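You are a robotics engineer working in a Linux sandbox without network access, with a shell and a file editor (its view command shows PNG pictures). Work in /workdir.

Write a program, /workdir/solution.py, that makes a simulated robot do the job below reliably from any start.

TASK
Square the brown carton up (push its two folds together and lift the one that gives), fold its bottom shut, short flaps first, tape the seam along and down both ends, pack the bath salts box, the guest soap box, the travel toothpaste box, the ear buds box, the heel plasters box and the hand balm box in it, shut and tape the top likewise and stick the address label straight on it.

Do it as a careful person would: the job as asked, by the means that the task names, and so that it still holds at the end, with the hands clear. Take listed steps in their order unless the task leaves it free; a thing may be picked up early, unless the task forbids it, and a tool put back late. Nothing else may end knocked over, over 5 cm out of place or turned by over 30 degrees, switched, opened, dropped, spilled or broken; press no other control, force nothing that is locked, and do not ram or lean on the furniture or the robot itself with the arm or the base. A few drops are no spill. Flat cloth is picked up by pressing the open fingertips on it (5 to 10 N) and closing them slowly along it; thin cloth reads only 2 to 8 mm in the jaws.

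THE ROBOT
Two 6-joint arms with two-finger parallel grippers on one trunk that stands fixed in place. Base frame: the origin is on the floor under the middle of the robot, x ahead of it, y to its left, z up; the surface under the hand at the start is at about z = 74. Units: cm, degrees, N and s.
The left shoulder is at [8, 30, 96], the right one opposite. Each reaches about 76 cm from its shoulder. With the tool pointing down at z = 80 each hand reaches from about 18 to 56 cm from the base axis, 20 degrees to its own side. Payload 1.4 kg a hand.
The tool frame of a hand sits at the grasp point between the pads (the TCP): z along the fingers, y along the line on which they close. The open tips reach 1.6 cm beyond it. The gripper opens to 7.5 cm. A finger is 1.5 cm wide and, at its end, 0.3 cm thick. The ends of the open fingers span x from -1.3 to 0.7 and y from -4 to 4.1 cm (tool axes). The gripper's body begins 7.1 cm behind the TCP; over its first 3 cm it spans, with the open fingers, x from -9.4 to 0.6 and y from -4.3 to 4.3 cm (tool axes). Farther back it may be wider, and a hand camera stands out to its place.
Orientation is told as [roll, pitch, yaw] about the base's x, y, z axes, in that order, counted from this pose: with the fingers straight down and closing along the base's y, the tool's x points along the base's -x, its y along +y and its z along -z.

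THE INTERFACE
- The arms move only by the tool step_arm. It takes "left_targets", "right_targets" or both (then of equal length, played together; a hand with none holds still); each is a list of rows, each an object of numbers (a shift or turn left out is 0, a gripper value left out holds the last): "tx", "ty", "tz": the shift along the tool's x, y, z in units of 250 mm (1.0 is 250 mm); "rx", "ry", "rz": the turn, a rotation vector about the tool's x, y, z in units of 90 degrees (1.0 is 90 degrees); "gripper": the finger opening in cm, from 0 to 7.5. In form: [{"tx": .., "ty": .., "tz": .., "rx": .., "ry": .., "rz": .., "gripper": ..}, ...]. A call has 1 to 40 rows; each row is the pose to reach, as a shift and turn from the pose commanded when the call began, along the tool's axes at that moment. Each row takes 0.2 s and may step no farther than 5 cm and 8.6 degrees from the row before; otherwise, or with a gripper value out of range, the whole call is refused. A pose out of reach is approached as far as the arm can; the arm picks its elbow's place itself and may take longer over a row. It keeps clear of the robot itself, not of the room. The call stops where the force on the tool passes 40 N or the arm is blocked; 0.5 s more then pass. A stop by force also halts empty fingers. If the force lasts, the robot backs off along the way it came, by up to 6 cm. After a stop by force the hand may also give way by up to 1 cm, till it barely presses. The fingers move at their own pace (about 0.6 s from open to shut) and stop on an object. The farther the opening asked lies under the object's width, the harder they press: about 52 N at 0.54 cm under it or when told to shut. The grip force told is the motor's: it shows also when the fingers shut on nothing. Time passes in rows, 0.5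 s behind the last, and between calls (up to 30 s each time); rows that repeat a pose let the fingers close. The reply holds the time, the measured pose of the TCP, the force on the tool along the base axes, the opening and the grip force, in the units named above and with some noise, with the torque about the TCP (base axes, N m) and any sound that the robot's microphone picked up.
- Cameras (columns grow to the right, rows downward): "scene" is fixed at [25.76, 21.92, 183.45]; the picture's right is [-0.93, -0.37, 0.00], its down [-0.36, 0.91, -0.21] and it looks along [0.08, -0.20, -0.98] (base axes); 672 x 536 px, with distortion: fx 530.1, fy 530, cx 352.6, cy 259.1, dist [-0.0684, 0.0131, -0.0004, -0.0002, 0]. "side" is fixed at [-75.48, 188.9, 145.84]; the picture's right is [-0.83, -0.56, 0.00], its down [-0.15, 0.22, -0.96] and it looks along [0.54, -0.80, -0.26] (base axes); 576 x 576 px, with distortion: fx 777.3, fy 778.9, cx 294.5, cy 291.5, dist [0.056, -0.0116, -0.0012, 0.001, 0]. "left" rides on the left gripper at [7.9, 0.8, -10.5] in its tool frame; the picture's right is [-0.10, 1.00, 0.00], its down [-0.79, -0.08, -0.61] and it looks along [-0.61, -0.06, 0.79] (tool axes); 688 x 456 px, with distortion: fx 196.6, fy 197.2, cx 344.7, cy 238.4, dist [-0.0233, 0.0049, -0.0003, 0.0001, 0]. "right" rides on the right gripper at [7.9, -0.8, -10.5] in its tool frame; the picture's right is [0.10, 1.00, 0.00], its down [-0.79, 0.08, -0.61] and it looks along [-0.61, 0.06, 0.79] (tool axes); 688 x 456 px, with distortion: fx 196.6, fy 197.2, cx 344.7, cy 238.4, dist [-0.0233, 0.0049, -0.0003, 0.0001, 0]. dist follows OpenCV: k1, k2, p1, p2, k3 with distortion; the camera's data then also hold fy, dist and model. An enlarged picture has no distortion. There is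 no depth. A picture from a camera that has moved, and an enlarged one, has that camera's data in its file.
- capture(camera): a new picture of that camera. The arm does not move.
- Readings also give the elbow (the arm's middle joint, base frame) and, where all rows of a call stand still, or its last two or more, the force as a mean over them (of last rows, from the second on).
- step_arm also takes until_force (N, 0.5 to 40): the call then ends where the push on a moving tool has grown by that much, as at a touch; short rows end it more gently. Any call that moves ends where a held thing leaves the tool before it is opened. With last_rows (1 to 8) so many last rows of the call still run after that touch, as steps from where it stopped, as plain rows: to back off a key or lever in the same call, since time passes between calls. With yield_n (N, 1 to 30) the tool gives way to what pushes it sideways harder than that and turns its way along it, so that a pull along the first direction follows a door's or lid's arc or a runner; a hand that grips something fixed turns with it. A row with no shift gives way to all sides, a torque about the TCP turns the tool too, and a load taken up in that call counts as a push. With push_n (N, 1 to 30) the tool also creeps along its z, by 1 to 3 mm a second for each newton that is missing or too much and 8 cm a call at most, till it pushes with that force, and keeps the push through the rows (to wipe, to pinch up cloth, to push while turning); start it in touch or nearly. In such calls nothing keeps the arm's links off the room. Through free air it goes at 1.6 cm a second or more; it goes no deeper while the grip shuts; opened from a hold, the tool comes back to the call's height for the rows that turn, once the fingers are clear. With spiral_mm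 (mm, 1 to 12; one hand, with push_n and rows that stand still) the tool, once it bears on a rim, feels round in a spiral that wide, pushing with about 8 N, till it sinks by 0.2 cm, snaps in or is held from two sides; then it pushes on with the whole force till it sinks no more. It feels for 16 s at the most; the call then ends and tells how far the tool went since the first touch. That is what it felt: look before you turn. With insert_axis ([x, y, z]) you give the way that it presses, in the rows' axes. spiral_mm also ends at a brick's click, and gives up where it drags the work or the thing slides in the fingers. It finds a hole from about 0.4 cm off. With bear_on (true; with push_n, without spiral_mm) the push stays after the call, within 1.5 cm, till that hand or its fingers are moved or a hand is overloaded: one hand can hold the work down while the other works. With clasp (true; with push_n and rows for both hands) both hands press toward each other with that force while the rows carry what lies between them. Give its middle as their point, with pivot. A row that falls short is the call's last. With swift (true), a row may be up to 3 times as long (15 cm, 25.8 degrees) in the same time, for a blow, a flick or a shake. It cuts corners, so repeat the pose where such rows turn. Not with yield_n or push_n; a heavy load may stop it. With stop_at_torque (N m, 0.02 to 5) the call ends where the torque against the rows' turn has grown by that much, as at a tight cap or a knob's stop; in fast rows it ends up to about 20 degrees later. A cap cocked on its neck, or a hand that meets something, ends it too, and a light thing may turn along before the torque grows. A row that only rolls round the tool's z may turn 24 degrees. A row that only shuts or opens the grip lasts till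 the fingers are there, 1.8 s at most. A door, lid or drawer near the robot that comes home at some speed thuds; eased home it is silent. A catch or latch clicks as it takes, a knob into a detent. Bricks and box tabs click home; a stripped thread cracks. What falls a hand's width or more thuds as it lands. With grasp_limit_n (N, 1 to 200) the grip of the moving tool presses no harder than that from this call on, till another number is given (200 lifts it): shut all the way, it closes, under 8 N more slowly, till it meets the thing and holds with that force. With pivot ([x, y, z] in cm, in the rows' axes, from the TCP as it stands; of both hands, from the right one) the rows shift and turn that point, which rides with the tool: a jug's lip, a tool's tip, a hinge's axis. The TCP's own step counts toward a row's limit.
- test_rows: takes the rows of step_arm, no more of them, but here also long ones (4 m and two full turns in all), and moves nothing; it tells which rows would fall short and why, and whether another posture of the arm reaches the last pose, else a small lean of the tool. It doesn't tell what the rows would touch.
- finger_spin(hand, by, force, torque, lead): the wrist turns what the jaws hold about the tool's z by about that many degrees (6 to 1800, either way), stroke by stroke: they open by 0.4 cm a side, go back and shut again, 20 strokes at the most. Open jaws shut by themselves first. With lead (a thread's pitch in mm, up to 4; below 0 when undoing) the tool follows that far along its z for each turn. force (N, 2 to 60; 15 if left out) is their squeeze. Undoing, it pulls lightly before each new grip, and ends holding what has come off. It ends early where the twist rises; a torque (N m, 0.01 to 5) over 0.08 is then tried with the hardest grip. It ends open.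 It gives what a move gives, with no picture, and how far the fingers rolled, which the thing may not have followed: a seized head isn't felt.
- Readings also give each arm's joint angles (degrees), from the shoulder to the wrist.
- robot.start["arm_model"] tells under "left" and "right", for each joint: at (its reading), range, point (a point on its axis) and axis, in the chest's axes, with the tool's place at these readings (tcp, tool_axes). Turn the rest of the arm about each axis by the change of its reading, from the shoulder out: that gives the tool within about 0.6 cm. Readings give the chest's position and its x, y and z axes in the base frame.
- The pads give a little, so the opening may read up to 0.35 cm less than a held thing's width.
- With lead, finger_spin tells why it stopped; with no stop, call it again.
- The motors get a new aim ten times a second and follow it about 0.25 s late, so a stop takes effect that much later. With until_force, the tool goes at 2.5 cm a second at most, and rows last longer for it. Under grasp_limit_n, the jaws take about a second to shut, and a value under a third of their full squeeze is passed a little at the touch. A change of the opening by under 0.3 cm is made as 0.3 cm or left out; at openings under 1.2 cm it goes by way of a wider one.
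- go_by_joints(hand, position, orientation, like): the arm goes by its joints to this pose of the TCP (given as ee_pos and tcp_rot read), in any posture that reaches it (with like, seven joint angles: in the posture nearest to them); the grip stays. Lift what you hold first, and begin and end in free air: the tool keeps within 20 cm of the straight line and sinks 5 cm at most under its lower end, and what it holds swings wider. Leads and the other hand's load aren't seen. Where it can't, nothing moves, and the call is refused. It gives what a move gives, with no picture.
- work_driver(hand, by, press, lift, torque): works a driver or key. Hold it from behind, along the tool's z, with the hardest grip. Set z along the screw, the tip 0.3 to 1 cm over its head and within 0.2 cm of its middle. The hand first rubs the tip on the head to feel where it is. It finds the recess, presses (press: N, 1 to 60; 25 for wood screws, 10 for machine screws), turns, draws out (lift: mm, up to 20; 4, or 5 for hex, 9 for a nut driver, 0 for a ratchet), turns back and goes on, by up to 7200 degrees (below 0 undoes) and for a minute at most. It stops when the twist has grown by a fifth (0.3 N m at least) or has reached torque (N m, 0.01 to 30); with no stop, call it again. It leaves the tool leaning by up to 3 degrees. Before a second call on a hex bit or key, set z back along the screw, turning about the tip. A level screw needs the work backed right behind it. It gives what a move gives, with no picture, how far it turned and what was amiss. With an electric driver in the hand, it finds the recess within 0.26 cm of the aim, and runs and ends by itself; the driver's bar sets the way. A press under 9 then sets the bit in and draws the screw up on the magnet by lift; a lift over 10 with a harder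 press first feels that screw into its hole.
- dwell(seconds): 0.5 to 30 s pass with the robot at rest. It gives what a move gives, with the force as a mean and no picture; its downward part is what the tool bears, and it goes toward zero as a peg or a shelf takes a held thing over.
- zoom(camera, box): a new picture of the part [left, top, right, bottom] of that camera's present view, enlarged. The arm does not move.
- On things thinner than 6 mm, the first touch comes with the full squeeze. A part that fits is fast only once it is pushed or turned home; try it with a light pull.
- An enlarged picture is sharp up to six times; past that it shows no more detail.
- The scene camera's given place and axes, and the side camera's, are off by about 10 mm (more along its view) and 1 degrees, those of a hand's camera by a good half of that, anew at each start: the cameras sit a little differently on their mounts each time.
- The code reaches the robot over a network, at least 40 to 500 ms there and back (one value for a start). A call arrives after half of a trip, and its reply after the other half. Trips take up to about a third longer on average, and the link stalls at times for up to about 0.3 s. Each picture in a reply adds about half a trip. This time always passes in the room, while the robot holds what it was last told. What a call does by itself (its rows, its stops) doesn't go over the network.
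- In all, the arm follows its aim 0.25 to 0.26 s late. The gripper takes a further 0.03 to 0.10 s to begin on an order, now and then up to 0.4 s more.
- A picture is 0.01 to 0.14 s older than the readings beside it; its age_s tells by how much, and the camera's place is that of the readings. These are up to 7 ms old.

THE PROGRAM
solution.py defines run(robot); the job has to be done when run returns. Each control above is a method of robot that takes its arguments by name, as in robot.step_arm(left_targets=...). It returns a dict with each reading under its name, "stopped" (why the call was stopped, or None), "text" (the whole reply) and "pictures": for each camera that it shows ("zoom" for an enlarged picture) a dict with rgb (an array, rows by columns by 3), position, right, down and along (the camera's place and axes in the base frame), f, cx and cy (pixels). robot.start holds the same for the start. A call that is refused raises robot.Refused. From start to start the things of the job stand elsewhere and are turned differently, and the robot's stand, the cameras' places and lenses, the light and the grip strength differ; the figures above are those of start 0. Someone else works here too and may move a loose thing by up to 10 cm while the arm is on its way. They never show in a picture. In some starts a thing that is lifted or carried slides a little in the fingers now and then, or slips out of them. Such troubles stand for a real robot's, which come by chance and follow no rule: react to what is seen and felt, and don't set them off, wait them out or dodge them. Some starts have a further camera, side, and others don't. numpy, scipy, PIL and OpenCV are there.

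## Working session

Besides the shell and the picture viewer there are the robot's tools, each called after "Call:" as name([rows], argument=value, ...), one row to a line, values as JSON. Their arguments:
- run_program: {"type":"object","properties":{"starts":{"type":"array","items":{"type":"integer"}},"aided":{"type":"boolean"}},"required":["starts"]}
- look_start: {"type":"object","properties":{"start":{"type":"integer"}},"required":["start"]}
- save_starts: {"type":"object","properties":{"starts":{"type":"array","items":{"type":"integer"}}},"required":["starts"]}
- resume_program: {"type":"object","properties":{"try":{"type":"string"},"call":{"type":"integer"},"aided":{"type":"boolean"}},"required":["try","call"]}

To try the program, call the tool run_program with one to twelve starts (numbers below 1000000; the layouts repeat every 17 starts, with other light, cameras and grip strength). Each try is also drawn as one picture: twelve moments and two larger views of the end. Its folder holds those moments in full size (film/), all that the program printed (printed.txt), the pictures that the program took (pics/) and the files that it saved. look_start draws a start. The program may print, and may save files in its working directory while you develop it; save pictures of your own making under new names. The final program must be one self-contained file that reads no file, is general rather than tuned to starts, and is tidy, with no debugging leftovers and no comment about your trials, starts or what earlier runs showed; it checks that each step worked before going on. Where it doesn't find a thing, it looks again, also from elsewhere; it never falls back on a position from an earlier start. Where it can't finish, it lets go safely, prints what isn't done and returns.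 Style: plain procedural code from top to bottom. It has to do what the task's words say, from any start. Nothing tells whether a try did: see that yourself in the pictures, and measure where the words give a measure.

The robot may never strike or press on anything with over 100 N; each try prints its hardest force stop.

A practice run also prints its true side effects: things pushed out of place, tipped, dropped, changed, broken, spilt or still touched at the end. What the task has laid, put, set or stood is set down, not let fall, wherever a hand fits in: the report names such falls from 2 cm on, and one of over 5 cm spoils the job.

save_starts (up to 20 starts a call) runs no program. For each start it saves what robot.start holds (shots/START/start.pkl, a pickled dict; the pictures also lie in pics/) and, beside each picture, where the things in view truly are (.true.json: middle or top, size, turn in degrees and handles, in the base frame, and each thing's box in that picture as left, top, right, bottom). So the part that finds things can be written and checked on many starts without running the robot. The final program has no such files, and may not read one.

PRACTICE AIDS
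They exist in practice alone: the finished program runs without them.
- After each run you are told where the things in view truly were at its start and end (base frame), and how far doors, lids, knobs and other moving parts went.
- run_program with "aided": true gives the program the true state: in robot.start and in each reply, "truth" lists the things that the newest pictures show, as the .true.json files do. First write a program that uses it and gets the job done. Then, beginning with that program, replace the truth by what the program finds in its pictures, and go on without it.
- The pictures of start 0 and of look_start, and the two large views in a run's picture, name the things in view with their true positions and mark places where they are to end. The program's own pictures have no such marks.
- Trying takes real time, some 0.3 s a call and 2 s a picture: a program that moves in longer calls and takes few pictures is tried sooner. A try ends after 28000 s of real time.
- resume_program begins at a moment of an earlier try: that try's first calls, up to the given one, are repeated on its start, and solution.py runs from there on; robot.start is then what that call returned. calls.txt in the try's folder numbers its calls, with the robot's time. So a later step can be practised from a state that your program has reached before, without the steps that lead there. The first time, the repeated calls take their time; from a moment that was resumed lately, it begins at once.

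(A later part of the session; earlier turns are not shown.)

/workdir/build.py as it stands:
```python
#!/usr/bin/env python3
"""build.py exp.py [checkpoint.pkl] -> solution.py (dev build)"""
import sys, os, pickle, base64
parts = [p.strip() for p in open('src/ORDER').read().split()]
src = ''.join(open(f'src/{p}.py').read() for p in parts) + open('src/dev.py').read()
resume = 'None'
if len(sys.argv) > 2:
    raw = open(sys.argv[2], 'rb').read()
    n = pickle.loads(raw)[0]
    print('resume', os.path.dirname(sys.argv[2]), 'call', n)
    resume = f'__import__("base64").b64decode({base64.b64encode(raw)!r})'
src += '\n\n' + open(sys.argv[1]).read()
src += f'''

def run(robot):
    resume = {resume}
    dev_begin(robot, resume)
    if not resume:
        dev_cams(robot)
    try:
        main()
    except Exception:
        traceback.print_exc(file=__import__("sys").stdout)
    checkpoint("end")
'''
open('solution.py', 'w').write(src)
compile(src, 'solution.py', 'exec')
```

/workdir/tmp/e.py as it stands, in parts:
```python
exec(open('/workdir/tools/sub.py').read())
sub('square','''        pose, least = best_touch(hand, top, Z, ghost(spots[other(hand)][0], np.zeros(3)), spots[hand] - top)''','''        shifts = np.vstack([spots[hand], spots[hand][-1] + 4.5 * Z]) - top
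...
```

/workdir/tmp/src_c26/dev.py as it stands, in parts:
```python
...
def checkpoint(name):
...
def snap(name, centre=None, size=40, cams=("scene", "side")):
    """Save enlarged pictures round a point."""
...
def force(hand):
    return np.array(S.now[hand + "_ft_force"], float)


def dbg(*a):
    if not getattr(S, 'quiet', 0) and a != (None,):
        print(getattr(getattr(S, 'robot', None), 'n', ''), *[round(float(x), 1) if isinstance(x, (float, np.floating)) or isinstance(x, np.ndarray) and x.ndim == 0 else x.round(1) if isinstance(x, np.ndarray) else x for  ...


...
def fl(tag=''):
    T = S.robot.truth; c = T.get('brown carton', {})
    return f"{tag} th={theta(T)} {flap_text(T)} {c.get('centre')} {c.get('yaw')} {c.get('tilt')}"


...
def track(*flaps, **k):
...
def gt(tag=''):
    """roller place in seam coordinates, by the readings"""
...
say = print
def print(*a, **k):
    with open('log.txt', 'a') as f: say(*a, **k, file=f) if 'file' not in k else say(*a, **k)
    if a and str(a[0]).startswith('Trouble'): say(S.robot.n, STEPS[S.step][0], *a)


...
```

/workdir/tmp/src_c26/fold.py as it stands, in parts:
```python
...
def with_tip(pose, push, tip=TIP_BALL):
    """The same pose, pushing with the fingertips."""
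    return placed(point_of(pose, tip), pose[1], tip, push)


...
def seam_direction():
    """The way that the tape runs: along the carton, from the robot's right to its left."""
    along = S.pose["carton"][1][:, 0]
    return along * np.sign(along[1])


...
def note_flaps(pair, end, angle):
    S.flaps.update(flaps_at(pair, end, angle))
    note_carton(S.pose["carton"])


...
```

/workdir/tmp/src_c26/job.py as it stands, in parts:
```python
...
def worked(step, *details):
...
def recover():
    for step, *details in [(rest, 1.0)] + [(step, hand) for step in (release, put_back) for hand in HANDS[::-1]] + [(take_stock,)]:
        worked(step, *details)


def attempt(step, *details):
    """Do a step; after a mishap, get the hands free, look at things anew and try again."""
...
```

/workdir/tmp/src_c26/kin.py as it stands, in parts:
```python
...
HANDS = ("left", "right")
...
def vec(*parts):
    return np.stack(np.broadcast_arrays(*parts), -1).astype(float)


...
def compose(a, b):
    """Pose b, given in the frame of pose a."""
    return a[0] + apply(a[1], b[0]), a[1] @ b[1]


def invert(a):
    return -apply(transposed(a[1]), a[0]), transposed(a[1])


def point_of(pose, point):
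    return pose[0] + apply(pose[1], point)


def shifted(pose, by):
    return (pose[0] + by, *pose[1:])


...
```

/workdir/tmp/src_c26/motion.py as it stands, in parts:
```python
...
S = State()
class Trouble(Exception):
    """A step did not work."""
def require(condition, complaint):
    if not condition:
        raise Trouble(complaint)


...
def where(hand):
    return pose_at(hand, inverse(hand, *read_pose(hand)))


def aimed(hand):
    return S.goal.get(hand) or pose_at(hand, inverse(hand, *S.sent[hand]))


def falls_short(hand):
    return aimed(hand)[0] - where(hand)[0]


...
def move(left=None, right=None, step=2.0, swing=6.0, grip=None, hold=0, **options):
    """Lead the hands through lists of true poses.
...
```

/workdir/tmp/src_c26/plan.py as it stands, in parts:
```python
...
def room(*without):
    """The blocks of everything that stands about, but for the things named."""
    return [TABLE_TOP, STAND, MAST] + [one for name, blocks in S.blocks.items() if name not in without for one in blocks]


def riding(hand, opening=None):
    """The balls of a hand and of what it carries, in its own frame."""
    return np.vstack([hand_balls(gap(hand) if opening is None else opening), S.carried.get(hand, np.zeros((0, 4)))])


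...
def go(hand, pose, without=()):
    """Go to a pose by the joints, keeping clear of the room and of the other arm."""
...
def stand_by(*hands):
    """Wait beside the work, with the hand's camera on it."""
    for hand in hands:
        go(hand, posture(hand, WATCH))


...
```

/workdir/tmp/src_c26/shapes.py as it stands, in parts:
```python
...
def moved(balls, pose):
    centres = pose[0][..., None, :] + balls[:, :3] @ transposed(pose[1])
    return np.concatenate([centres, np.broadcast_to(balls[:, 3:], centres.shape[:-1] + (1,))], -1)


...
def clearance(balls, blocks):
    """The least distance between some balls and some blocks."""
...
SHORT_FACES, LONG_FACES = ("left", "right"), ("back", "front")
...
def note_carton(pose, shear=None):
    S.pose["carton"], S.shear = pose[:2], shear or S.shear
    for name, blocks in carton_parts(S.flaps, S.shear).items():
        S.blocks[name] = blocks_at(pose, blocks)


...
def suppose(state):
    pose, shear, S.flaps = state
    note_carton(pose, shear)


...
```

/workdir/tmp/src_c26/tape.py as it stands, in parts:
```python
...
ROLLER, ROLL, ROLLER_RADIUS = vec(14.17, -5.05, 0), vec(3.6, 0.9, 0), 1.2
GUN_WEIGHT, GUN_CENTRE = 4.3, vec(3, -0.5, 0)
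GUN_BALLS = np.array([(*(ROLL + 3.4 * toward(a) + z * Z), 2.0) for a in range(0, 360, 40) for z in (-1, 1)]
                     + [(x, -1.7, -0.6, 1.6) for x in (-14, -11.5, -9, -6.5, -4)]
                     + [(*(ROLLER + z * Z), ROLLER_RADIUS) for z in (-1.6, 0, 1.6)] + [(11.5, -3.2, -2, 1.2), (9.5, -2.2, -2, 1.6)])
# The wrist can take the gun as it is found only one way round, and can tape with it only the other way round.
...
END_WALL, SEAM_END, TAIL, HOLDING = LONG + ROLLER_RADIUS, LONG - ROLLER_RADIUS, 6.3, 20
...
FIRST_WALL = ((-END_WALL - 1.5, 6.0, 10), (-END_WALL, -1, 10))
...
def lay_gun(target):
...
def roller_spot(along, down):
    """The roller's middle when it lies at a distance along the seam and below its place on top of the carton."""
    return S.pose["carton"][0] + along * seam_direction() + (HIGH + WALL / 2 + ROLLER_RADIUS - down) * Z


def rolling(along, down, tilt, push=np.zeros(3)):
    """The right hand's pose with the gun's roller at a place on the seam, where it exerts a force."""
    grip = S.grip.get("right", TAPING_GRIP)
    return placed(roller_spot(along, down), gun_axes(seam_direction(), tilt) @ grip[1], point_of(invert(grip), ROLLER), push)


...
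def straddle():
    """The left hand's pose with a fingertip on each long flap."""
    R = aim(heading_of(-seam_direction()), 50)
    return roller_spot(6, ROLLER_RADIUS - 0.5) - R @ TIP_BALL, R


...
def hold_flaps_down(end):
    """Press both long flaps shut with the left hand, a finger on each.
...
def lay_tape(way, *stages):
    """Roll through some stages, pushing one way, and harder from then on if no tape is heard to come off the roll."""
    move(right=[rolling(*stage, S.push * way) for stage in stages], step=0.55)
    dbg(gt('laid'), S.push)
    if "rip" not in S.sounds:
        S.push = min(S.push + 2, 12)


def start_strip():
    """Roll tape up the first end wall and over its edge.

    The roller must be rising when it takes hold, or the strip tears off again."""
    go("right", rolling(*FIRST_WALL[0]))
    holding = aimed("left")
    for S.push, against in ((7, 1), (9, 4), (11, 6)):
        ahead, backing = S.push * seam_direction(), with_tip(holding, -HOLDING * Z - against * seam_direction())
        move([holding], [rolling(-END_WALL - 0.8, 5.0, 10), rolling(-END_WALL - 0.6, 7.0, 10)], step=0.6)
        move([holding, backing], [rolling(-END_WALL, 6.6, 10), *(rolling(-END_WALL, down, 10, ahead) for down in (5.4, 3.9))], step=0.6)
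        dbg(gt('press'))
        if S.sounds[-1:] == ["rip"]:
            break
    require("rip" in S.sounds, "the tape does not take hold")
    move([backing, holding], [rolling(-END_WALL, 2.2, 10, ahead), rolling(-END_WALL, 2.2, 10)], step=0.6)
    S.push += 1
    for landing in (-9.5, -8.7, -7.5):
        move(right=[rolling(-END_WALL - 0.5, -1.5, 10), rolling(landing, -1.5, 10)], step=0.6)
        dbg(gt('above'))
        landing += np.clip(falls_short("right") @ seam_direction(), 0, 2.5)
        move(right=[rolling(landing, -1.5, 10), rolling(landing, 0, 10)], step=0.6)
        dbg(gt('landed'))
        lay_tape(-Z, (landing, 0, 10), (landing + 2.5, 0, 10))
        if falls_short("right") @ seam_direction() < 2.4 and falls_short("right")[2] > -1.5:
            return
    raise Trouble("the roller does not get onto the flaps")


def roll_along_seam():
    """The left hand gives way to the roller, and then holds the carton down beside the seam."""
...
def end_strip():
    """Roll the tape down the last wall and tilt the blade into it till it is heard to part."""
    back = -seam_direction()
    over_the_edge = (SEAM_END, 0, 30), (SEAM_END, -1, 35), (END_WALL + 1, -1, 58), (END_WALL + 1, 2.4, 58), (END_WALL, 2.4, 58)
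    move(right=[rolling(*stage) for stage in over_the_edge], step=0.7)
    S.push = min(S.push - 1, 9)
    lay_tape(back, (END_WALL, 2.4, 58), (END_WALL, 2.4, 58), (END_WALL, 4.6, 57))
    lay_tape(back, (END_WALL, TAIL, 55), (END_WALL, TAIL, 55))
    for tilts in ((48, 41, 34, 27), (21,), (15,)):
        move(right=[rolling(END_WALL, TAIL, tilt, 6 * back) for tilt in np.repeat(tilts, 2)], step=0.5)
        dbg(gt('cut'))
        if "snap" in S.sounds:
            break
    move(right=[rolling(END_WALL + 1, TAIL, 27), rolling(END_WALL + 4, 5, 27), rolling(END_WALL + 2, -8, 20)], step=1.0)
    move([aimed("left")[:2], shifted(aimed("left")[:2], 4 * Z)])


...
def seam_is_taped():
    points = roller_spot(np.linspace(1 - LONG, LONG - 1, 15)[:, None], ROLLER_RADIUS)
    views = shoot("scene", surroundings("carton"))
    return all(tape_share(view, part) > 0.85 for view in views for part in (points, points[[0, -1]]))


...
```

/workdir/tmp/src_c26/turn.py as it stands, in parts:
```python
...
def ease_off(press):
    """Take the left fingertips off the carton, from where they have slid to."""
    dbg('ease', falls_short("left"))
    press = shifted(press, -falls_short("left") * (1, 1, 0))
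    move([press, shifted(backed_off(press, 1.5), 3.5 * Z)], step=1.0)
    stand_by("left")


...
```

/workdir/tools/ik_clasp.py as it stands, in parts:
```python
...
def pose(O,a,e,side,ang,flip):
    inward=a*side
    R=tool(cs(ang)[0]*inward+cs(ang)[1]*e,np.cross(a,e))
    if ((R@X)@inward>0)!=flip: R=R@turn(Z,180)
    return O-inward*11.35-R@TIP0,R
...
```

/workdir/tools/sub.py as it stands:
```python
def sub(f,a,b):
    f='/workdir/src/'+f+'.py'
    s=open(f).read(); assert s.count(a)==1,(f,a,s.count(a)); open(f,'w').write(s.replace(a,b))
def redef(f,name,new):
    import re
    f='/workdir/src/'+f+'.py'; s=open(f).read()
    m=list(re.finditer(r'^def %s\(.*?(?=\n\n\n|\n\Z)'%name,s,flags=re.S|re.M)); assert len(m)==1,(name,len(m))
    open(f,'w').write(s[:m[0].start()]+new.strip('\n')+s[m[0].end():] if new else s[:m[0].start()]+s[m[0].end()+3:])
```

```bash
cd /workdir && sed -n '/^def shifted/,/^def [a-z_]*(/p;/^def carton_state/,/^def [a-z_]*(/p' src/*.py; python3 - <<'E'
exec(open('/workdir/tools/sub.py').read())
redef('tape','start_strip','''def ease_off():
    """Take the roller's push off the first wall. If it has slid the carton from under the left hand, go after the carton."""
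    roller = point_of(compose(where("right"), invert(S.grip["right"])), ROLLER)
    slid = (roller - roller_spot(-END_WALL, 0)) @ seam_direction() - GUN_GIVE * S.push
    shift = (slid > 0.7) * slid * seam_direction()
    dbg(gt('risen'), 'slid', slid)
    note_carton(shifted(S.pose["carton"], shift))
    S.seen = S.pose["carton"], *S.seen[1:]
    move([aimed("left"), shifted(aimed("left"), shift)], [rolling(-END_WALL, 2.2, 10)], step=0.6)


def start_strip():
    """Roll tape up the first end wall, while the left hand's weight keeps the carton in place.

    The roller must be rising when it takes hold, or the strip tears off again."""
    go("right", rolling(*FIRST_WALL[0]))
    for S.push, weight in ((7.5, 23), (9, 26), (10, 26)):
        ahead = S.push * seam_direction()
        move([with_tip(aimed("left"), -weight * Z)], [rolling(-END_WALL - 0.8, 5.0, 10), rolling(-END_WALL - 0.6, 7.0, 10)], step=0.6)
        move(right=[rolling(-END_WALL, 6.6, 10), *(rolling(-END_WALL, down, 10, ahead) for down in (5.4, 3.9))], step=0.6)
        dbg(gt('press'), force('left'))
        holds = S.sounds[-1:] == ["rip"]
        move(right=[rolling(-END_WALL, 2.2, 10, ahead)], step=0.6)
        ease_off()
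        if holds:
            return
    raise Trouble("the tape does not take hold")


def roll_onto_flaps():
    S.push = min(S.push + 2.5, 12)
    for landing in (-9.5, -8.7, -7.5):
        move(right=[rolling(-END_WALL - 0.5, -1.5, 10), rolling(landing, -1.5, 10)], step=0.6)
        dbg(gt('above'))
        landing += np.clip(falls_short("right") @ seam_direction(), 0, 2.5)
        move(right=[rolling(landing, -1.5, 10), rolling(landing, 0, 10)], step=0.6)
        dbg(gt('landed'))
        lay_tape(-Z, (landing, 0, 10), (landing + 2.5, 0, 10))
        if falls_short("right") @ seam_direction() < 2.4 and falls_short("right")[2] > -1.5:
            return
    raise Trouble("the roller does not get onto the flaps")
''')
sub('tape','''        start_strip()
        roll_along_seam()''','''        start_strip()
        roll_onto_flaps()
        roll_along_seam()''')
sub('tape','    S.push = min(S.push - 1, 9)\n','    S.push -= 3\n')
sub('tape','GUN_WEIGHT, GUN_CENTRE = 4.3, vec(3, -0.5, 0)\n','GUN_WEIGHT, GUN_CENTRE = 4.3, vec(3, -0.5, 0)\n# How far the roller gives way for each newton, beyond what the motors read.\nGUN_GIVE = 0.2\n')
E
python3 - <<'E'
import glob,re,os
import numpy as np
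R=[]
for f in sorted(glob.glob('/workdir/runs/1[23]*_start*/log.txt')):
    for m in re.finditer(r'in hand fit \[(.*?)\]\n\d+ INHAND gun prior \[(.*?)\] seen \[(.*?)\] turned (\S+)',open(f).read()):
        R.append([float(x) for g in m.groups() for x in g.split()])
R=np.array([r for r in R if len(r)==11]); print(len(R)); np.set_printoptions(precision=2,suppress=True,linewidth=150)
print(R.mean(0)); print(R.std(0)); print(R[R[:,0].argsort()][:12])
E
```

```text
def shifted(pose, by):
    return (pose[0] + by, *pose[1:])


def grid(*ranges):
def carton_state():
    return S.pose["carton"], S.shear, dict(S.flaps)


def suppose(state):
101
[73.   44.85 72.27 46.14 -0.29 -0.23  0.56 -0.21 -0.13  0.34  0.55]
[6.55 9.81 6.59 9.17 0.17 0.32 0.2  0.16 0.33 0.13 0.3 ]
[[45.7 45.3 77.  45.8 -0.8 -1.1  0.9 -0.8 -1.1  0.9  0. ]
 [53.1 41.  57.6 41.2 -0.5 -0.5  0.5 -0.6 -1.   0.2  0.2]
 [55.3 41.2 71.1 45.1 -0.3 -0.3  0.2 -0.3 -0.   0.4  0.5]
 [63.  28.5 67.1 35.6 -0.5 -0.9  0.4 -0.2 -0.3  0.1  0.7]
 [63.9 42.1 74.7 42.3 -0.6 -0.3  1.2 -0.3  0.6  0.9  0.8]
 [63.9 34.1 71.6 33.2 -0.5 -0.8  0.6 -0.4 -0.8 -0.   1.1]
 [64.2 55.5 68.7 55.6 -0.5 -0.3  0.7 -0.5 -0.6  0.1  0.3]
 [64.2 44.4 65.7 44.2 -0.4  0.2  0.6 -0.3  0.2  0.3  0.2]
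 [64.7 27.3 64.2 44.9 -0.3 -0.6  0.6 -0.1 -0.4  0.4  0.3]
 [64.8 45.7 72.3 44.5 -0.3 -0.1  0.7 -0.3 -0.1  0.2  0.3]
 [64.9 39.8 70.4 44.3 -0.2 -0.3  0.4 -0.1  0.   0.4  0.8]
 [65.3 36.3 61.8 37.6 -0.2 -0.2  0.3 -0.1  0.3  0.5  0.5]]
```

```bash
cd /workdir && cat > exp/p1.py <<'E'
def main():
    global with_tip
    end = 'bottom'
    hold_flaps_down(end)
    plain = with_tip
    with_tip = lambda pose, push, *a: plain(pose, 0.55 * push, *a)
    start_strip()
    with_tip = plain
    roll_onto_flaps()
    roll_along_seam()
    end_strip()
    stand_by("left")
    lay_gun(S.former["gun"])
    stand_by("right")
    note_flaps(SHORT_FACES + LONG_FACES, end, 90.0)
    track()
    snap('first', S.pose['carton'][0], 34)
    say(seam_is_taped(), list(map(end_is_taped, HANDS)))
    say(attempt(tape_seam, end))
    snap('second', S.pose['carton'][0], 34)
E
python3 build.py exp/p1.py tmp/ck167_422.pkl
```

```text
resume tmp call 422
```

Call:
resume_program(try="139_start167", call=422, aided=true)

```text
start 167: the program ran to its end; ended at 979 s after 20 calls; force stops 0; side effects: parcel back bottom is still touched; parcel front bottom is still touched; parcel gun is still touched; picture: runs/143_start167/film.png
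truly, at the start (base frame, cm): brown carton middle [47.3, 5.4, 74.2], turned -97.0 degrees; bath salts box middle [37.7, 39.7, 76.0], turned -99.0 degrees; brown carton inside top [42.8, 5.9, 81.8], turned -97.0 degrees; guest soap box middle [46.0, 24.3, 75.5], turned -84.0 degrees; travel toothpaste box middle [71.0, 6.9, 75.4], turned -80.0 degrees; ear buds box middle [68.3, -11.0, 75.9], turned -83.0 degrees; heel plasters box middle [52.8, 37.1, 75.2], turned -124.0 degrees; hand balm box middle [39.4, -26.5, 76.0], turned -43.0 degrees; address label middle [71.3, 28.5, 81.5], turned -103.0 degrees; brown carton left bottom flap middle [39.3, 9.9, 74.8], turned to 0.0 degrees (shut 90.0, open 0.0); brown carton back bottom flap middle [36.6, -8.4, 75.1], turned to 0.0 degrees (shut 90.0, open 0.0); brown carton right bottom flap middle [36.6, -11.9, 74.4], turned to -0.0 degrees (shut 90.0, open 0.0); brown carton front bottom flap middle [38.4, 6.5, 74.2], turned to 0.0 degrees (shut 90.0, open 0.0); brown carton left wall middle [47.7, 8.9, 74.8], turned to 2.0 degrees (shut 90.0, open 0.0); brown carton back wall middle [45.5, -9.5, 75.1], turned to 178.0 degrees (shut 90.0, open 0.0); brown carton left top flap middle [56.1, 7.9, 74.8], turned to 0.0 degrees (shut 90.0, open 0.0)
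truly, at the end (base frame, cm): brown carton middle [32.6, -8.6, 86.6], turned -25.0 degrees; bath salts box middle [37.7, 39.7, 76.0], turned -99.0 degrees; brown carton inside top [35.9, -1.6, 91.1], turned -25.0 degrees; guest soap box middle [40.1, 28.2, 75.5], turned 177.0 degrees; travel toothpaste box middle [72.2, 13.5, 75.4], turned -44.0 degrees; ear buds box middle [59.2, -39.6, 75.9], turned 170.0 degrees; heel plasters box middle [52.8, 37.1, 75.2], turned -124.0 degrees; hand balm box middle [35.9, -39.2, 76.0], turned -19.0 degrees; address label middle [71.3, 28.5, 81.5], turned -103.0 degrees; brown carton left bottom flap middle [29.2, 1.7, 91.1], turned to 92.6 degrees (shut 90.0, open 0.0); brown carton back bottom flap middle [37.3, 2.0, 91.7], turned to 90.3 degrees (shut 90.0, open 0.0); brown carton front bottom flap middle [34.3, -5.1, 91.7], turned to 90.3 degrees (shut 90.0, open 0.0); brown carton left wall middle [25.7, 3.3, 86.6], turned to 91.1 degrees (shut 90.0, open 0.0); red tape gun middle [51.3, -7.5, 104.5], turned -6.0 degrees; brown carton back wall middle [38.9, 5.5, 86.6], turned to 88.9 degrees (shut 90.0, open 0.0); brown carton right bottom flap middle [42.4, -4.8, 91.3], turned to 90.1 degrees (shut 90.0, open 0.0)
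truly, parts that move: brown carton left bottom flap turns from 90 (shut) to 0 (open) degrees: 0 at the start, 0 to 92.7 on the way, 92.6 at the end; brown carton back bottom flap turns from 90 (shut) to 0 (open) degrees: 0 at the start, 0 to 90.3 on the way, 90.3 at the end; brown carton right bottom flap turns from 90 (shut) to 0 (open) degrees: -0 at the start, -0 to 90.1 on the way, 90.1 at the end; brown carton front bottom flap turns from 90 (shut) to 0 (open) degrees: 0 at the start, 0 to 90.3 on the way, 90.3 at the end; brown carton left wall turns from 90 (shut) to 0 (open) degrees: 2 at the start, 2 to 92.4 on the way, 91.1 at the end; brown carton back wall turns from 90 (shut) to 0 (open) degrees: 178 at the start, 87.6 to 178 on the way, 88.9 at the end; brown carton left top flap turns from 90 (shut) to 0 (open) degrees: 0 at the start, 0 to 0 on the way, 0 at the end; brown carton right wall turns from 90 (shut) to 0 (open) degrees: 91.1 at the start, 91.1 to 91.1 on the way, 91.1 at the end
Traceback (most recent call last):
  File "solution.py", line 3422, in run
    main()
    ~~~~^^
  File "solution.py", line 3400, in main
    start_strip()
    ~~~~~~~~~~~^^
  File "solution.py", line 2373, in start_strip
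    raise Trouble("the tape does not take hold")
<run_path>.Trouble: the tape does not take hold
```

```bash
cd /workdir && cat runs/143_start167/log.txt | cut -c1-170
```

```text
429 HELD  th=87.4 bb=90 fb=90 lb=93 rb=90 [46.0, -14.4, 86.6] -27.0 90 drift -0.6 z 0.6 roll 0.06
432 press roller [-6.7  0.4 -6. ] b=0 C [42.0, -12.5, 86.6] -26.0 [0.5 0.6 9.9]
433 risen roller [-6.7  0.3 -4. ] b=0 C [42.0, -12.5, 86.6] -26.0 slid 4.4
436 press roller [-6.4  0.8 -6. ] b=-0 C [37.7, -10.7, 86.6] -26.0 [ 0.7 -0.2 16.2]
437 risen roller [-6.4  0.8 -4.2] b=-0 C [37.7, -10.7, 86.6] -26.0 slid 4.4
440 press roller [-5.3  1.2 -6.2] b=-2 C [32.6, -8.6, 86.6] -25.0 [ 1.8 -0.5 13.3]
  [call 441 heard: rip]
441 risen roller [-5.2  1.2 -4.3] b=-2 C [32.6, -8.6, 86.6] -25.0 slid 5.3
== checkpoint end at call 442 t=978.5
```

```bash
cd /workdir && python3 - <<'E'
exec(open('/workdir/tools/sub.py').read())
sub('tape','''[rolling(-END_WALL, 2.2, 10)], step=0.6)


def start_strip''','''[rolling(-END_WALL, 2.2, 10)], step=0.6)
    require(slid < 3, "the carton slides away from the roller")


def start_strip''')
E
cat > exp/p1.py <<'E'
def main():
    global with_tip
    end = 'bottom'
    hold_flaps_down(end)
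    plain = with_tip
    with_tip = lambda pose, push, *a: plain(pose, 0.55 * push, *a)
    say(worked(start_strip))
    with_tip = plain
    suppose(S.seen)
    recover()
    for k in ('first', 'second'):
        say(attempt(tape_seam, end))
        snap(k, S.pose['carton'][0], 34)
E
python3 build.py exp/p1.py tmp/ck167_422.pkl
```

```text
resume tmp call 422
```

Call:
resume_program(try="139_start167", call=422, aided=true)

```text
start 167: the program ran to its end; ended at 1464 s after 236 calls; force stops 0; side effects: none; picture: runs/144_start167/film.png
truly, at the start (base frame, cm): brown carton middle [47.3, 5.4, 74.2], turned -97.0 degrees; bath salts box middle [37.7, 39.7, 76.0], turned -99.0 degrees; brown carton inside top [42.8, 5.9, 81.8], turned -97.0 degrees; guest soap box middle [46.0, 24.3, 75.5], turned -84.0 degrees; travel toothpaste box middle [71.0, 6.9, 75.4], turned -80.0 degrees; ear buds box middle [68.3, -11.0, 75.9], turned -83.0 degrees; heel plasters box middle [52.8, 37.1, 75.2], turned -124.0 degrees; hand balm box middle [39.4, -26.5, 76.0], turned -43.0 degrees; address label middle [71.3, 28.5, 81.5], turned -103.0 degrees; brown carton left bottom flap middle [39.3, 9.9, 74.8], turned to 0.0 degrees (shut 90.0, open 0.0); brown carton back bottom flap middle [36.6, -8.4, 75.1], turned to 0.0 degrees (shut 90.0, open 0.0); brown carton right bottom flap middle [36.6, -11.9, 74.4], turned to -0.0 degrees (shut 90.0, open 0.0); brown carton front bottom flap middle [38.4, 6.5, 74.2], turned to 0.0 degrees (shut 90.0, open 0.0); brown carton left wall middle [47.7, 8.9, 74.8], turned to 2.0 degrees (shut 90.0, open 0.0); brown carton back wall middle [45.5, -9.5, 75.1], turned to 178.0 degrees (shut 90.0, open 0.0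); brown carton left top flap middle [56.1, 7.9, 74.8], turned to 0.0 degrees (shut 90.0, open 0.0)
truly, at the end (base frame, cm): brown carton middle [45.0, -15.3, 86.6], turned -26.0 degrees; bath salts box middle [37.7, 39.7, 76.0], turned -99.0 degrees; brown carton inside top [48.3, -8.4, 91.1], turned -26.0 degrees; guest soap box middle [40.1, 28.3, 75.5], turned 177.0 degrees; travel toothpaste box middle [72.2, 13.5, 75.4], turned -44.0 degrees; ear buds box middle [59.2, -39.6, 75.9], turned 170.0 degrees; heel plasters box middle [52.8, 37.1, 75.2], turned -124.0 degrees; hand balm box middle [35.9, -39.2, 76.0], turned -19.0 degrees; address label middle [71.3, 28.5, 81.5], turned -103.0 degrees; brown carton front bottom flap middle [46.6, -11.8, 91.7], turned to 90.3 degrees (shut 90.0, open 0.0); red tape gun middle [43.5, -54.6, 76.9], turned 38.0 degrees; brown carton front top flap middle [45.0, -15.3, 77.8], turned to -0.2 degrees (shut 90.0, open 0.0); brown carton right bottom flap middle [55.3, -11.6, 91.3], turned to 90.4 degrees (shut 90.0, open 0.0); brown carton left bottom flap middle [41.9, -5.4, 91.2], turned to 92.3 degrees (shut 90.0, open 0.0); brown carton right wall middle [58.7, -13.3, 86.6], turned to 87.4 degrees (shut 90.0, open 0.0); brown carton left wall middle [38.5, -3.6, 86.6], turned to 87.4 degrees (shut 90.0, open 0.0)
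truly, parts that move: brown carton left bottom flap turns from 90 (shut) to 0 (open) degrees: 0 at the start, 0 to 92.7 on the way, 92.3 at the end; brown carton back bottom flap turns from 90 (shut) to 0 (open) degrees: 0 at the start, 0 to 90.4 on the way, 90.3 at the end; brown carton right bottom flap turns from 90 (shut) to 0 (open) degrees: -0 at the start, -0 to 90.4 on the way, 90.4 at the end; brown carton front bottom flap turns from 90 (shut) to 0 (open) degrees: 0 at the start, 0 to 90.4 on the way, 90.3 at the end; brown carton left wall turns from 90 (shut) to 0 (open) degrees: 2 at the start, 2 to 91.1 on the way, 87.4 at the end; brown carton back wall turns from 90 (shut) to 0 (open) degrees: 178 at the start, 88.9 to 178 on the way, 92.6 at the end; brown carton left top flap turns from 90 (shut) to 0 (open) degrees: 0 at the start, 0 to 1 on the way, 0.9 at the end; brown carton front top flap turns from 90 (shut) to 0 (open) degrees: 0.6 at the start, -0.2 to 1.3 on the way, -0.2 at the end
434 tape the bottom Trouble: the carton slides away from the roller
False
True
True
```

```bash
cd /workdir && cat runs/144_start167/log.txt | grep -v "reaim\|SEEN" | cut -c1-150
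```

```text
429 HELD  th=87.4 bb=90 fb=90 lb=93 rb=90 [46.0, -14.4, 86.6] -27.0 90 drift -0.7 z 0.5 roll 0.06
432 press roller [-6.8  0.5 -5.8] b=0 C [42.1, -12.4, 86.6] -25.0 [ 1.   0.6 10.2]
433 risen roller [-6.8  0.4 -3.8] b=0 C [42.1, -12.4, 86.6] -25.0 slid 4.2
434 TROUBLE Trouble('the carton slides away from the roller') @ start_strip:2371 > ease_off:2356 > require:190  th=91.1 bb=90 fb=89 lb=93 rb=90 [42.1,
Trouble: the carton slides away from the roller
459 TRACK true [45.7 13.8 86.6] hd -74 up [-0. -0. -1.] th 87 bb=53 fb=53 lb=92 lt=1 | prior (0.3,-19.9,-0.0) hd 47.3 sh 0 bb+37 fb+37 lb+4 | seen (-0
466 TRACK true [45.7 13.8 86.6] hd -74 up [-0. -0. -1.] th 87 bb=53 fb=53 lb=92 lt=1 | prior (-0.1,-0.2,-0.0) hd -0.0 sh 0 bb+37 fb+37 lb+4 | seen (-0
466 slide right -1.7 (hd 24 lean 52 q [  4.  16. 110.]) (hd 72 lean 52 q [ 34. -44.  50.])
471 TRACK true [45.5 14.1 86.6] hd -74 up [-0. -0. -1.] th 87 bb=53 fb=55 lb=92 rb=90 | prior (0.1,-0.5,-0.0) hd 0.4 sh 0 fb-4 lb+4 rb+7 | seen (-0.1,
474 carried th=87.4 bb=52 fb=55 lb=92 rb=90 [46.1, -13.0, 86.6] -26.0 90
480 TRACK true [49.6 -8.2 86.6] hd -32 up [-0.  0. -1.] th 87 bb=52 fb=53 ft=1 lb=92 rb=90 | prior (0.4,1.2,-0.0) hd 5.8 sh 0 lb+4 rb+7 | seen (-0.0,-
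480 slide right -1.5 (hd 22 lean 58 q [-10.  -2.  70.]) (hd 28 lean 58 q [-8. -7. 67.])
486 TRACK true [49.6 -8.2 86.6] hd -32 up [-0. -0. -1.] th 87 bb=52 fb=55 lb=92 rb=90 | prior (-0.0,-0.3,-0.0) hd 0.1 sh 0 fb-4 lb+4 rb+7 | seen (-0.1
489 carried th=87.4 bb=52 fb=56 lb=92 rb=90 [47.0, -13.5, 86.6] -25.0 90
495 TRACK true [48.5 -8.2 86.6] hd -26 up [ 0.  0. -1.] th 87 fb=53 ft=1 lb=92 rb=90 | prior (1.5,1.2,-0.0) hd 0.4 sh -0 lb+4 rb+7 | seen (-0.0,-0.3,-
495 slide right -1.5 (hd 27 lean 58 q [-10.  -7.  67.]) (hd 28 lean 58 q [-8. -7. 67.])
501 TRACK true [48.5 -8.2 86.6] hd -26 up [-0. -0. -1.] th 87 bb=51 fb=55 lb=92 rb=90 | prior (-0.0,-0.3,-0.0) hd -0.0 sh 0 fb-4 lb+4 rb+7 | seen (-0.
504 carried th=87.4 bb=52 fb=56 lb=92 rb=90 [46.9, -13.8, 86.6] -25.0 90
510 TRACK true [48.4 -8.5 86.6] hd -26 up [-0.  0. -1.] th 87 fb=53 ft=1 lb=92 rb=90 | prior (1.6,1.5,-0.0) hd -0.0 sh -0 lb+4 rb+8 | seen (-0.0,-0.3,
523 in hand fit [73.2 44.2 73.2 44.2]
523 INHAND gun prior [-0.1 -0.5  0.5] seen [-0.1 -0.2  0.4] turned 0.4
525 TRACK true [48.4 -8.5 86.6] hd -26 up [ 0. -0. -1.] th 87 bb=51 fb=53 lb=92 rb=90 | prior (-0.0,-0.3,-0.0) hd -0.0 sh 0 lb+4 rb+8 | seen (-0.1,-0.
532 HELD  th=87.4 bb=90 fb=90 lb=92 rb=90 [44.7, -15.3, 86.6] -26.0 90 drift 0.0 z 0.5 roll 0.05
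  [call 535 heard: rip]
535 press roller [-11.3   0.3  -5. ] b=7 C [44.7, -15.3, 86.6] -26.0 [-1.1  0.9 21.8]
  [call 536 heard: rip]
536 risen roller [-11.3   0.2  -3.2] b=7 C [44.7, -15.3, 86.6] -26.0 slid -0.2
538 above roller [-9.3  0.2  1. ] b=9 C [44.7, -15.3, 86.6] -26.0
539 landed roller [-9.7 -0.1  0.4] b=10 C [44.7, -15.3, 86.6] -26.0
  [call 540 heard: rip]
540 laid roller [-8.2  0.  -0.1] b=12 C [44.7, -15.2, 86.6] -26.0 10.0
  [call 541 heard: rip, rip]
541 laid roller [-0.8  0.  -0. ] b=12 C [44.7, -15.2, 86.6] -26.0 10.0
  [call 546 heard: rip, rip, rip, rip, rip]
546 laid roller [ 9.5  0.3 -0.3] b=31 C [44.7, -15.2, 86.6] -26.0 10.0
546 hold 3.8
  [call 552 heard: rip, rip]
552 laid roller [12.2 -0.1 -4.1] b=57 C [44.7, -15.2, 86.6] -26.0 7.0
  [call 553 heard: rip]
553 laid roller [12.2 -0.1 -5.8] b=56 C [44.7, -15.2, 86.6] -26.0 7.0
  [call 554 heard: snap]
554 cut roller [12.5 -0.6 -5.5] b=27 C [44.8, -15.1, 86.6] -26.0
568 TRACK true [48.4 -8.4 86.6] hd -26 up [-0. -0. -1.] th 87 bb=90 fb=90 lb=92 rb=90 | prior (-0.1,-0.4,-0.0) hd -0.1 sh -0  | seen (-0.1,-0.4,-0.0) 
569 brighter [-2.8 -3.1 -2.8 -2.4 -2.3] redder [2.2 2.1 2.1 2.  2. ]
569 brighter [-2.8] redder [2.2]
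573 brighter [-4.  -4.2 -3.2] redder [2.1 2.2 2.1]
579 brighter [-0.5 -0.4  0.2] redder [1.  1.  0.9]
586 TRACK true [48.4 -8.4 86.6] hd -26 up [-0. -0. -1.] th 87 bb=90 fb=90 lb=92 rb=90 | prior (-0.1,-0.4,-0.0) hd -0.0 sh -0  | seen (-0.1,-0.4,-0.0) 
599 in hand fit [74.7 33.3 67.9 40.1]
599 INHAND gun prior [-0.1 -0.5  0.4] seen [-0.1 -0.3  0.4] turned 0.4
601 TRACK true [48.4 -8.4 86.6] hd -26 up [ 0. -0. -1.] th 87 bb=90 fb=90 lb=92 rb=90 | prior (-0.1,-0.4,-0.0) hd 0.0 sh 0 bb-8 fb-14 | seen (-0.1,-0.
608 HELD  th=87.4 bb=90 fb=90 lb=92 rb=90 [44.9, -15.5, 86.6] -26.0 90 drift -0.1 z 0.5 roll 0.07
  [call 611 heard: rip]
611 press roller [-11.4   0.2  -4.9] b=8 C [44.9, -15.5, 86.6] -26.0 [ 1.4 -0.5 21.7]
612 risen roller [-11.4   0.2  -3.2] b=7 C [44.8, -15.5, 86.7] -26.0 slid -0.4
614 above roller [-9.4  0.3  1. ] b=9 C [44.9, -15.5, 86.6] -26.0
615 landed roller [-9.6 -0.3  0.4] b=10 C [44.9, -15.5, 86.6] -26.0
  [call 616 heard: rip]
616 laid roller [-8.5 -0.1 -0. ] b=12 C [44.9, -15.4, 86.6] -26.0 10.0
  [call 617 heard: rip, rip, rip]
617 laid roller [-0.8  0.  -0. ] b=13 C [44.9, -15.4, 86.6] -26.0 10.0
  [call 622 heard: rip, rip, rip, rip]
622 laid roller [ 9.3  0.5 -0.3] b=31 C [44.9, -15.4, 86.6] -26.0 10.0
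622 hold 3.7
  [call 628 heard: rip, rip]
628 laid roller [12.1  0.2 -4. ] b=58 C [44.9, -15.4, 86.6] -26.0 7.0
  [call 629 heard: rip]
629 laid roller [12.1  0.1 -5.8] b=56 C [44.9, -15.4, 86.6] -26.0 7.0
  [call 630 heard: snap]
630 cut roller [12.4 -0.6 -5.5] b=27 C [45.0, -15.3, 86.6] -26.0
645 TRACK true [48.6 -8.5 86.6] hd -26 up [ 0.  0. -1.] th 87 fb=90 lb=92 rb=90 | prior (-0.3,-0.2,-0.0) hd -0.0 sh -0  | seen (-0.1,-0.3,-0.0) hd -0.
646 brighter [-2.8 -3.  -3.  -2.5 -2.4] redder [2.2 2.1 2.  2.  2. ]
646 brighter [-2.8] redder [2.2]
650 brighter [-3.2 -3.1 -3.3] redder [2.  2.2 2.1]
656 brighter [-0.6 -0.7  0.1] redder [0.8 0.9 1.1]
== checkpoint end at call 658 t=1463.5
```

```bash
cd /workdir && sed -n 434,452p runs/144_start167/calls.txt | tr '\n' ';'; cat > exp/p1.py <<'E'
def main():
    global with_tip
    end = 'bottom'
    hold_flaps_down(end)
    go("right", rolling(*FIRST_WALL[0]))
    move(right=[rolling(-END_WALL, 2.2, 10)], step=0.6)
    suppose(S.seen)
    checkpoint('held')
    for step, *details in [(rest, 1.0)] + [(step, hand) for step in (release, put_back) for hand in HANDS[::-1]]:
        worked(step, *details)
        snap(f'{step.__name__}{details[0]}', S.pose['carton'][0], 50)
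        dbg(step.__name__, details, fl(), where('left')[0] - straddle()[0], force('left'), clearance(moved(riding('left'), where('left')), room()))
E
python3 build.py exp/p1.py tmp/ck167_422.pkl; sed -n '/^def riding/,/^def [a-z_]*(/p;/^def room/,/^def [a-z_]*(/p' src/*.py
```

```text
434 954.4 s step_arm;435 956.0 s dwell;436 958.1 s step_arm;437 961.9 s step_arm;438 967.5 s step_arm;439 970.3 s step_arm;440 971.9 s step_arm;441 972.9 s step_arm;442 974.5 s step_arm;443 975.7 s step_arm;444 978.3 s step_arm;445 985.2 s step_arm;446 987.4 s step_arm;447 988.2 s go_by_joints;448 988.3 s zoom;449 988.5 s zoom;450 988.7 s zoom;451 989.1 s capture;452 989.2 s capture;resume tmp call 422
def room(*without):
    """The blocks of everything that stands about, but for the things named."""
    return [TABLE_TOP, STAND, MAST] + [one for name, blocks in S.blocks.items() if name not in without for one in blocks]


def riding(hand, opening=None):
def riding(hand, opening=None):
    """The balls of a hand and of what it carries, in its own frame."""
    return np.vstack([hand_balls(gap(hand) if opening is None else opening), S.carried.get(hand, np.zeros((0, 4)))])


def arm_now(hand):
```

Call:
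resume_program(try="139_start167", call=422, aided=true)

```text
start 167: the program ran to its end; ended at 984 s after 32 calls; force stops 0; side effects: none; picture: runs/145_start167/film.png
truly, at the start (base frame, cm): brown carton middle [47.3, 5.4, 74.2], turned -97.0 degrees; bath salts box middle [37.7, 39.7, 76.0], turned -99.0 degrees; brown carton inside top [42.8, 5.9, 81.8], turned -97.0 degrees; guest soap box middle [46.0, 24.3, 75.5], turned -84.0 degrees; travel toothpaste box middle [71.0, 6.9, 75.4], turned -80.0 degrees; ear buds box middle [68.3, -11.0, 75.9], turned -83.0 degrees; heel plasters box middle [52.8, 37.1, 75.2], turned -124.0 degrees; hand balm box middle [39.4, -26.5, 76.0], turned -43.0 degrees; address label middle [71.3, 28.5, 81.5], turned -103.0 degrees; brown carton left bottom flap middle [39.3, 9.9, 74.8], turned to 0.0 degrees (shut 90.0, open 0.0); brown carton back bottom flap middle [36.6, -8.4, 75.1], turned to 0.0 degrees (shut 90.0, open 0.0); brown carton right bottom flap middle [36.6, -11.9, 74.4], turned to -0.0 degrees (shut 90.0, open 0.0); brown carton front bottom flap middle [38.4, 6.5, 74.2], turned to 0.0 degrees (shut 90.0, open 0.0); brown carton left wall middle [47.7, 8.9, 74.8], turned to 2.0 degrees (shut 90.0, open 0.0); brown carton back wall middle [45.5, -9.5, 75.1], turned to 178.0 degrees (shut 90.0, open 0.0); brown carton left top flap middle [56.1, 7.9, 74.8], turned to 0.0 degrees (shut 90.0, open 0.0)
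truly, at the end (base frame, cm): brown carton middle [43.3, 1.5, 86.6], turned -63.0 degrees; bath salts box middle [37.7, 39.7, 76.0], turned -99.0 degrees; brown carton inside top [50.2, 5.0, 91.1], turned -63.0 degrees; guest soap box middle [40.1, 28.2, 75.5], turned 177.0 degrees; travel toothpaste box middle [72.2, 13.5, 75.4], turned -44.0 degrees; ear buds box middle [59.2, -39.6, 75.9], turned 170.0 degrees; heel plasters box middle [52.8, 37.1, 75.2], turned -124.0 degrees; hand balm box middle [35.9, -39.2, 76.0], turned -19.0 degrees; address label middle [71.3, 28.5, 81.5], turned -103.0 degrees; brown carton left wall middle [45.3, 14.7, 86.6], turned to 87.4 degrees (shut 90.0, open 0.0); brown carton left bottom flap middle [46.8, 11.2, 91.2], turned to 92.5 degrees (shut 90.0, open 0.0); red tape gun middle [44.0, -55.3, 76.9], turned 36.0 degrees; brown carton left top flap middle [45.3, 14.6, 78.2], turned to 1.0 degrees (shut 90.0, open 0.0); brown carton front bottom flap middle [46.1, 2.9, 94.0], turned to 53.2 degrees (shut 90.0, open 0.0); brown carton back bottom flap middle [54.6, 6.6, 94.0], turned to 52.7 degrees (shut 90.0, open 0.0); brown carton back wall middle [57.3, 7.9, 86.6], turned to 92.6 degrees (shut 90.0, open 0.0)
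truly, parts that move: brown carton left bottom flap turns from 90 (shut) to 0 (open) degrees: 0 at the start, 0 to 92.7 on the way, 92.5 at the end; brown carton back bottom flap turns from 90 (shut) to 0 (open) degrees: 0 at the start, 0 to 90.3 on the way, 52.7 at the end; brown carton right bottom flap turns from 90 (shut) to 0 (open) degrees: -0 at the start, -0 to 90.1 on the way, 90.1 at the end; brown carton front bottom flap turns from 90 (shut) to 0 (open) degrees: 0 at the start, 0 to 90.3 on the way, 53.2 at the end; brown carton left wall turns from 90 (shut) to 0 (open) degrees: 2 at the start, 2 to 87.4 on the way, 87.4 at the end; brown carton back wall turns from 90 (shut) to 0 (open) degrees: 178 at the start, 92.6 to 178 on the way, 92.6 at the end; brown carton left top flap turns from 90 (shut) to 0 (open) degrees: 0 at the start, 0 to 1 on the way, 1 at the end
```

```bash
cd /workdir && cat runs/145_start167/log.txt | cut -c1-200; ls runs/145_start167
```

```text
425 reaim left False None [ 44.6  -4.  100.1] [-0.2  0.  -0.5]
426 reaimed [-0.2  0.1 -0.3] None
430 HELD  th=87.4 bb=90 fb=90 lb=93 rb=90 [46.1, -14.4, 86.6] -27.0 90 drift -0.6 z 0.5 roll 0.05
== checkpoint held at call 432 t=945.0
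435 rest [1.0]  th=87.4 bb=90 fb=90 lb=93 rb=90 [46.1, -14.4, 86.6] -27.0 90 [-0.4 -0.5 -0.5] [ 0.8 -0.4 20.6] -0.2
438 release ['right']  th=87.4 bb=90 fb=90 lb=93 rb=90 [46.1, -14.4, 86.6] -27.0 90 [-0.4 -0.5 -0.5] [ 0.7  0.4 20.6] -0.2
441 release ['left']  th=87.4 bb=54 fb=53 lb=93 rb=90 [45.7, -14.3, 86.6] -28.0 90 [-1.1  0.3  3.5] [ 4.1 -4.1 -0.1] 3.2
450 put_back ['right']  th=87.4 bb=54 fb=53 lb=93 lt=1 rb=90 [45.7, -14.3, 86.6] -27.0 90 [-1.3  0.3  3.5] [ 3.3 -1.9  0.7] 3.1
454 put_back ['left']  th=87.4 bb=53 fb=53 lb=92 lt=1 [43.3, 1.5, 86.6] -63.0 90 [-7.1 40.4  6.1] [2.8 1.6 0.6] 10.0
== checkpoint end at call 454 t=983.9
calls.txt
ck_end.pkl
ck_held.pkl
film
film.png
log.txt
pics
printed.txt
s_0428.png
s_put_backleft.png
s_put_backright.png
s_releaseleft.png
s_releaseright.png
s_rest1.0.png
solution.py
```

```bash
cd /workdir && sed -n '/^def track/,/^def take_up/p' src/find.py; grep -n "S.flaps" src/*.py | grep -v dev.py | cut -c1-150; python3 - <<'E'
exec(open('/workdir/tools/sub.py').read())
import glob
for m in ('shapes','plan','see','find','fold'):
    if 'def suppose(state)' in open(f'/workdir/src/{m}.py').read():
        sub(m,'''    pose, shear, S.flaps = state
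    note_carton(pose, shear)''','''    pose, shear, flaps = state
    S.flaps = dict(flaps)
    note_carton(pose, shear)''')
E
python3 build.py exp/p1.py tmp/ck167_422.pkl
```

```text
def track(*flaps):
    """Look anew at the carton: its place, its shear and the angles of these flaps.

    If it is not as expected, search for it and look again, with the arms ever farther out of the way."""
    expected, fits = carton_state(), []
    for retreat, hands in ((park, ()), (stand_by, HANDS), (park, HANDS)):
        retreat(*hands)
        fits.append(fit_carton(flaps))
        if fits[-1][0] < 0.6:
            views = [view for camera in S.wide for view in shoot(camera)]
            fits += [fit_carton(flaps) for state in (expected, S.seen) if find_carton(views, state)]
        fit, state = max(fits, key=lambda one: one[0])
        suppose(state if fit > 0.45 else expected)
        if fit > 0.55:
            break
    require(fit > 0.45, "the carton is not to be made out")
    S.seen = state
    return fit


def take_up(hand, name, grip, balls):
src/find.py:330:    others, now = others_than("carton"), S.flaps.get(flap, 0.0)
src/find.py:339:    S.flaps[flap] = max(np.r_[now, np.arange(-10.0, 101, 4)], key=support)
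src/fold.py:43:    S.flaps.update(flaps_at(pair, end, angle))
src/fold.py:246:    if S.flaps.get((near, end), 0.0) < 45:
src/fold.py:272:        own = [one for name, blocks in carton_parts(S.flaps).items() if name != (faces[hand], end) for one in blocks]
src/fold.py:294:    return np.array([S.flaps.get((face, end), 0.0) for face in pair])
src/motion.py:28:    S.goal, S.load, S.held, S.grip, S.carried, S.pose, S.blocks, S.flaps = ({} for _ in range(8))
src/see.py:150:    folds = S.shear + change[6], tuple(S.flaps.get(flap, 0.0) + more for flap, more in zip(FLAPS, change[7:]))
src/see.py:217:            S.shear, S.flaps = shear, dict(zip(FLAPS, angles))
src/shapes.py:128:    for name, blocks in carton_parts(S.flaps, S.shear).items():
src/shapes.py:133:    return S.pose["carton"], S.shear, dict(S.flaps)
src/shapes.py:137:    pose, shear, S.flaps = state
src/shapes.py:144:    suppose((pose, shear, {**S.flaps, **flaps}))
src/turn.py:6:    return [one for name, blocks in carton_parts(S.flaps, S.shear).items() if name not in without for one in blocks]
src/turn.py:24:    return compose(flap_frame(face, end, S.flaps.get((face, end), 0.0), S.shear), pinches(1.5, alongs))
resume tmp call 422
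```

Call:
resume_program(try="139_start167", call=422, aided=true)

```text
start 167: the program ran to its end; ended at 981 s after 32 calls; force stops 0; side effects: none; picture: runs/146_start167/film.png
truly, at the start (base frame, cm): brown carton middle [47.3, 5.4, 74.2], turned -97.0 degrees; bath salts box middle [37.7, 39.7, 76.0], turned -99.0 degrees; brown carton inside top [42.8, 5.9, 81.8], turned -97.0 degrees; guest soap box middle [46.0, 24.3, 75.5], turned -84.0 degrees; travel toothpaste box middle [71.0, 6.9, 75.4], turned -80.0 degrees; ear buds box middle [68.3, -11.0, 75.9], turned -83.0 degrees; heel plasters box middle [52.8, 37.1, 75.2], turned -124.0 degrees; hand balm box middle [39.4, -26.5, 76.0], turned -43.0 degrees; address label middle [71.3, 28.5, 81.5], turned -103.0 degrees; brown carton left bottom flap middle [39.3, 9.9, 74.8], turned to 0.0 degrees (shut 90.0, open 0.0); brown carton back bottom flap middle [36.6, -8.4, 75.1], turned to 0.0 degrees (shut 90.0, open 0.0); brown carton right bottom flap middle [36.6, -11.9, 74.4], turned to -0.0 degrees (shut 90.0, open 0.0); brown carton front bottom flap middle [38.4, 6.5, 74.2], turned to 0.0 degrees (shut 90.0, open 0.0); brown carton left wall middle [47.7, 8.9, 74.8], turned to 2.0 degrees (shut 90.0, open 0.0); brown carton back wall middle [45.5, -9.5, 75.1], turned to 178.0 degrees (shut 90.0, open 0.0); brown carton left top flap middle [56.1, 7.9, 74.8], turned to 0.0 degrees (shut 90.0, open 0.0)
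truly, at the end (base frame, cm): brown carton middle [43.3, 1.1, 86.6], turned -64.0 degrees; bath salts box middle [37.7, 39.7, 76.0], turned -99.0 degrees; brown carton inside top [50.2, 4.5, 91.1], turned -64.0 degrees; guest soap box middle [40.1, 28.2, 75.5], turned 177.0 degrees; travel toothpaste box middle [72.2, 13.5, 75.4], turned -44.0 degrees; ear buds box middle [59.2, -39.6, 75.9], turned 170.0 degrees; heel plasters box middle [52.8, 37.1, 75.2], turned -124.0 degrees; hand balm box middle [35.9, -39.2, 76.0], turned -19.0 degrees; address label middle [71.3, 28.5, 81.5], turned -103.0 degrees; brown carton left wall middle [45.4, 14.2, 86.6], turned to 87.4 degrees (shut 90.0, open 0.0); brown carton left bottom flap middle [47.0, 10.8, 91.2], turned to 92.5 degrees (shut 90.0, open 0.0); red tape gun middle [44.3, -55.1, 76.9], turned 36.0 degrees; brown carton left top flap middle [45.5, 14.2, 78.2], turned to 1.0 degrees (shut 90.0, open 0.0); brown carton front bottom flap middle [46.1, 2.5, 94.0], turned to 53.2 degrees (shut 90.0, open 0.0); brown carton back bottom flap middle [54.7, 6.0, 94.1], turned to 51.9 degrees (shut 90.0, open 0.0); brown carton right wall middle [55.3, -5.8, 86.6], turned to 87.4 degrees (shut 90.0, open 0.0)
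truly, parts that move: brown carton left bottom flap turns from 90 (shut) to 0 (open) degrees: 0 at the start, 0 to 92.7 on the way, 92.5 at the end; brown carton back bottom flap turns from 90 (shut) to 0 (open) degrees: 0 at the start, 0 to 90.3 on the way, 51.9 at the end; brown carton right bottom flap turns from 90 (shut) to 0 (open) degrees: -0 at the start, -0 to 90.1 on the way, 90.1 at the end; brown carton front bottom flap turns from 90 (shut) to 0 (open) degrees: 0 at the start, 0 to 90.3 on the way, 53.2 at the end; brown carton left wall turns from 90 (shut) to 0 (open) degrees: 2 at the start, 2 to 87.4 on the way, 87.4 at the end; brown carton back wall turns from 90 (shut) to 0 (open) degrees: 178 at the start, 92.6 to 178 on the way, 92.6 at the end; brown carton left top flap turns from 90 (shut) to 0 (open) degrees: 0 at the start, 0 to 1 on the way, 1 at the end; brown carton right wall turns from 90 (shut) to 0 (open) degrees: 87.4 at the start, 87.4 to 87.4 on the way, 87.4 at the end
```

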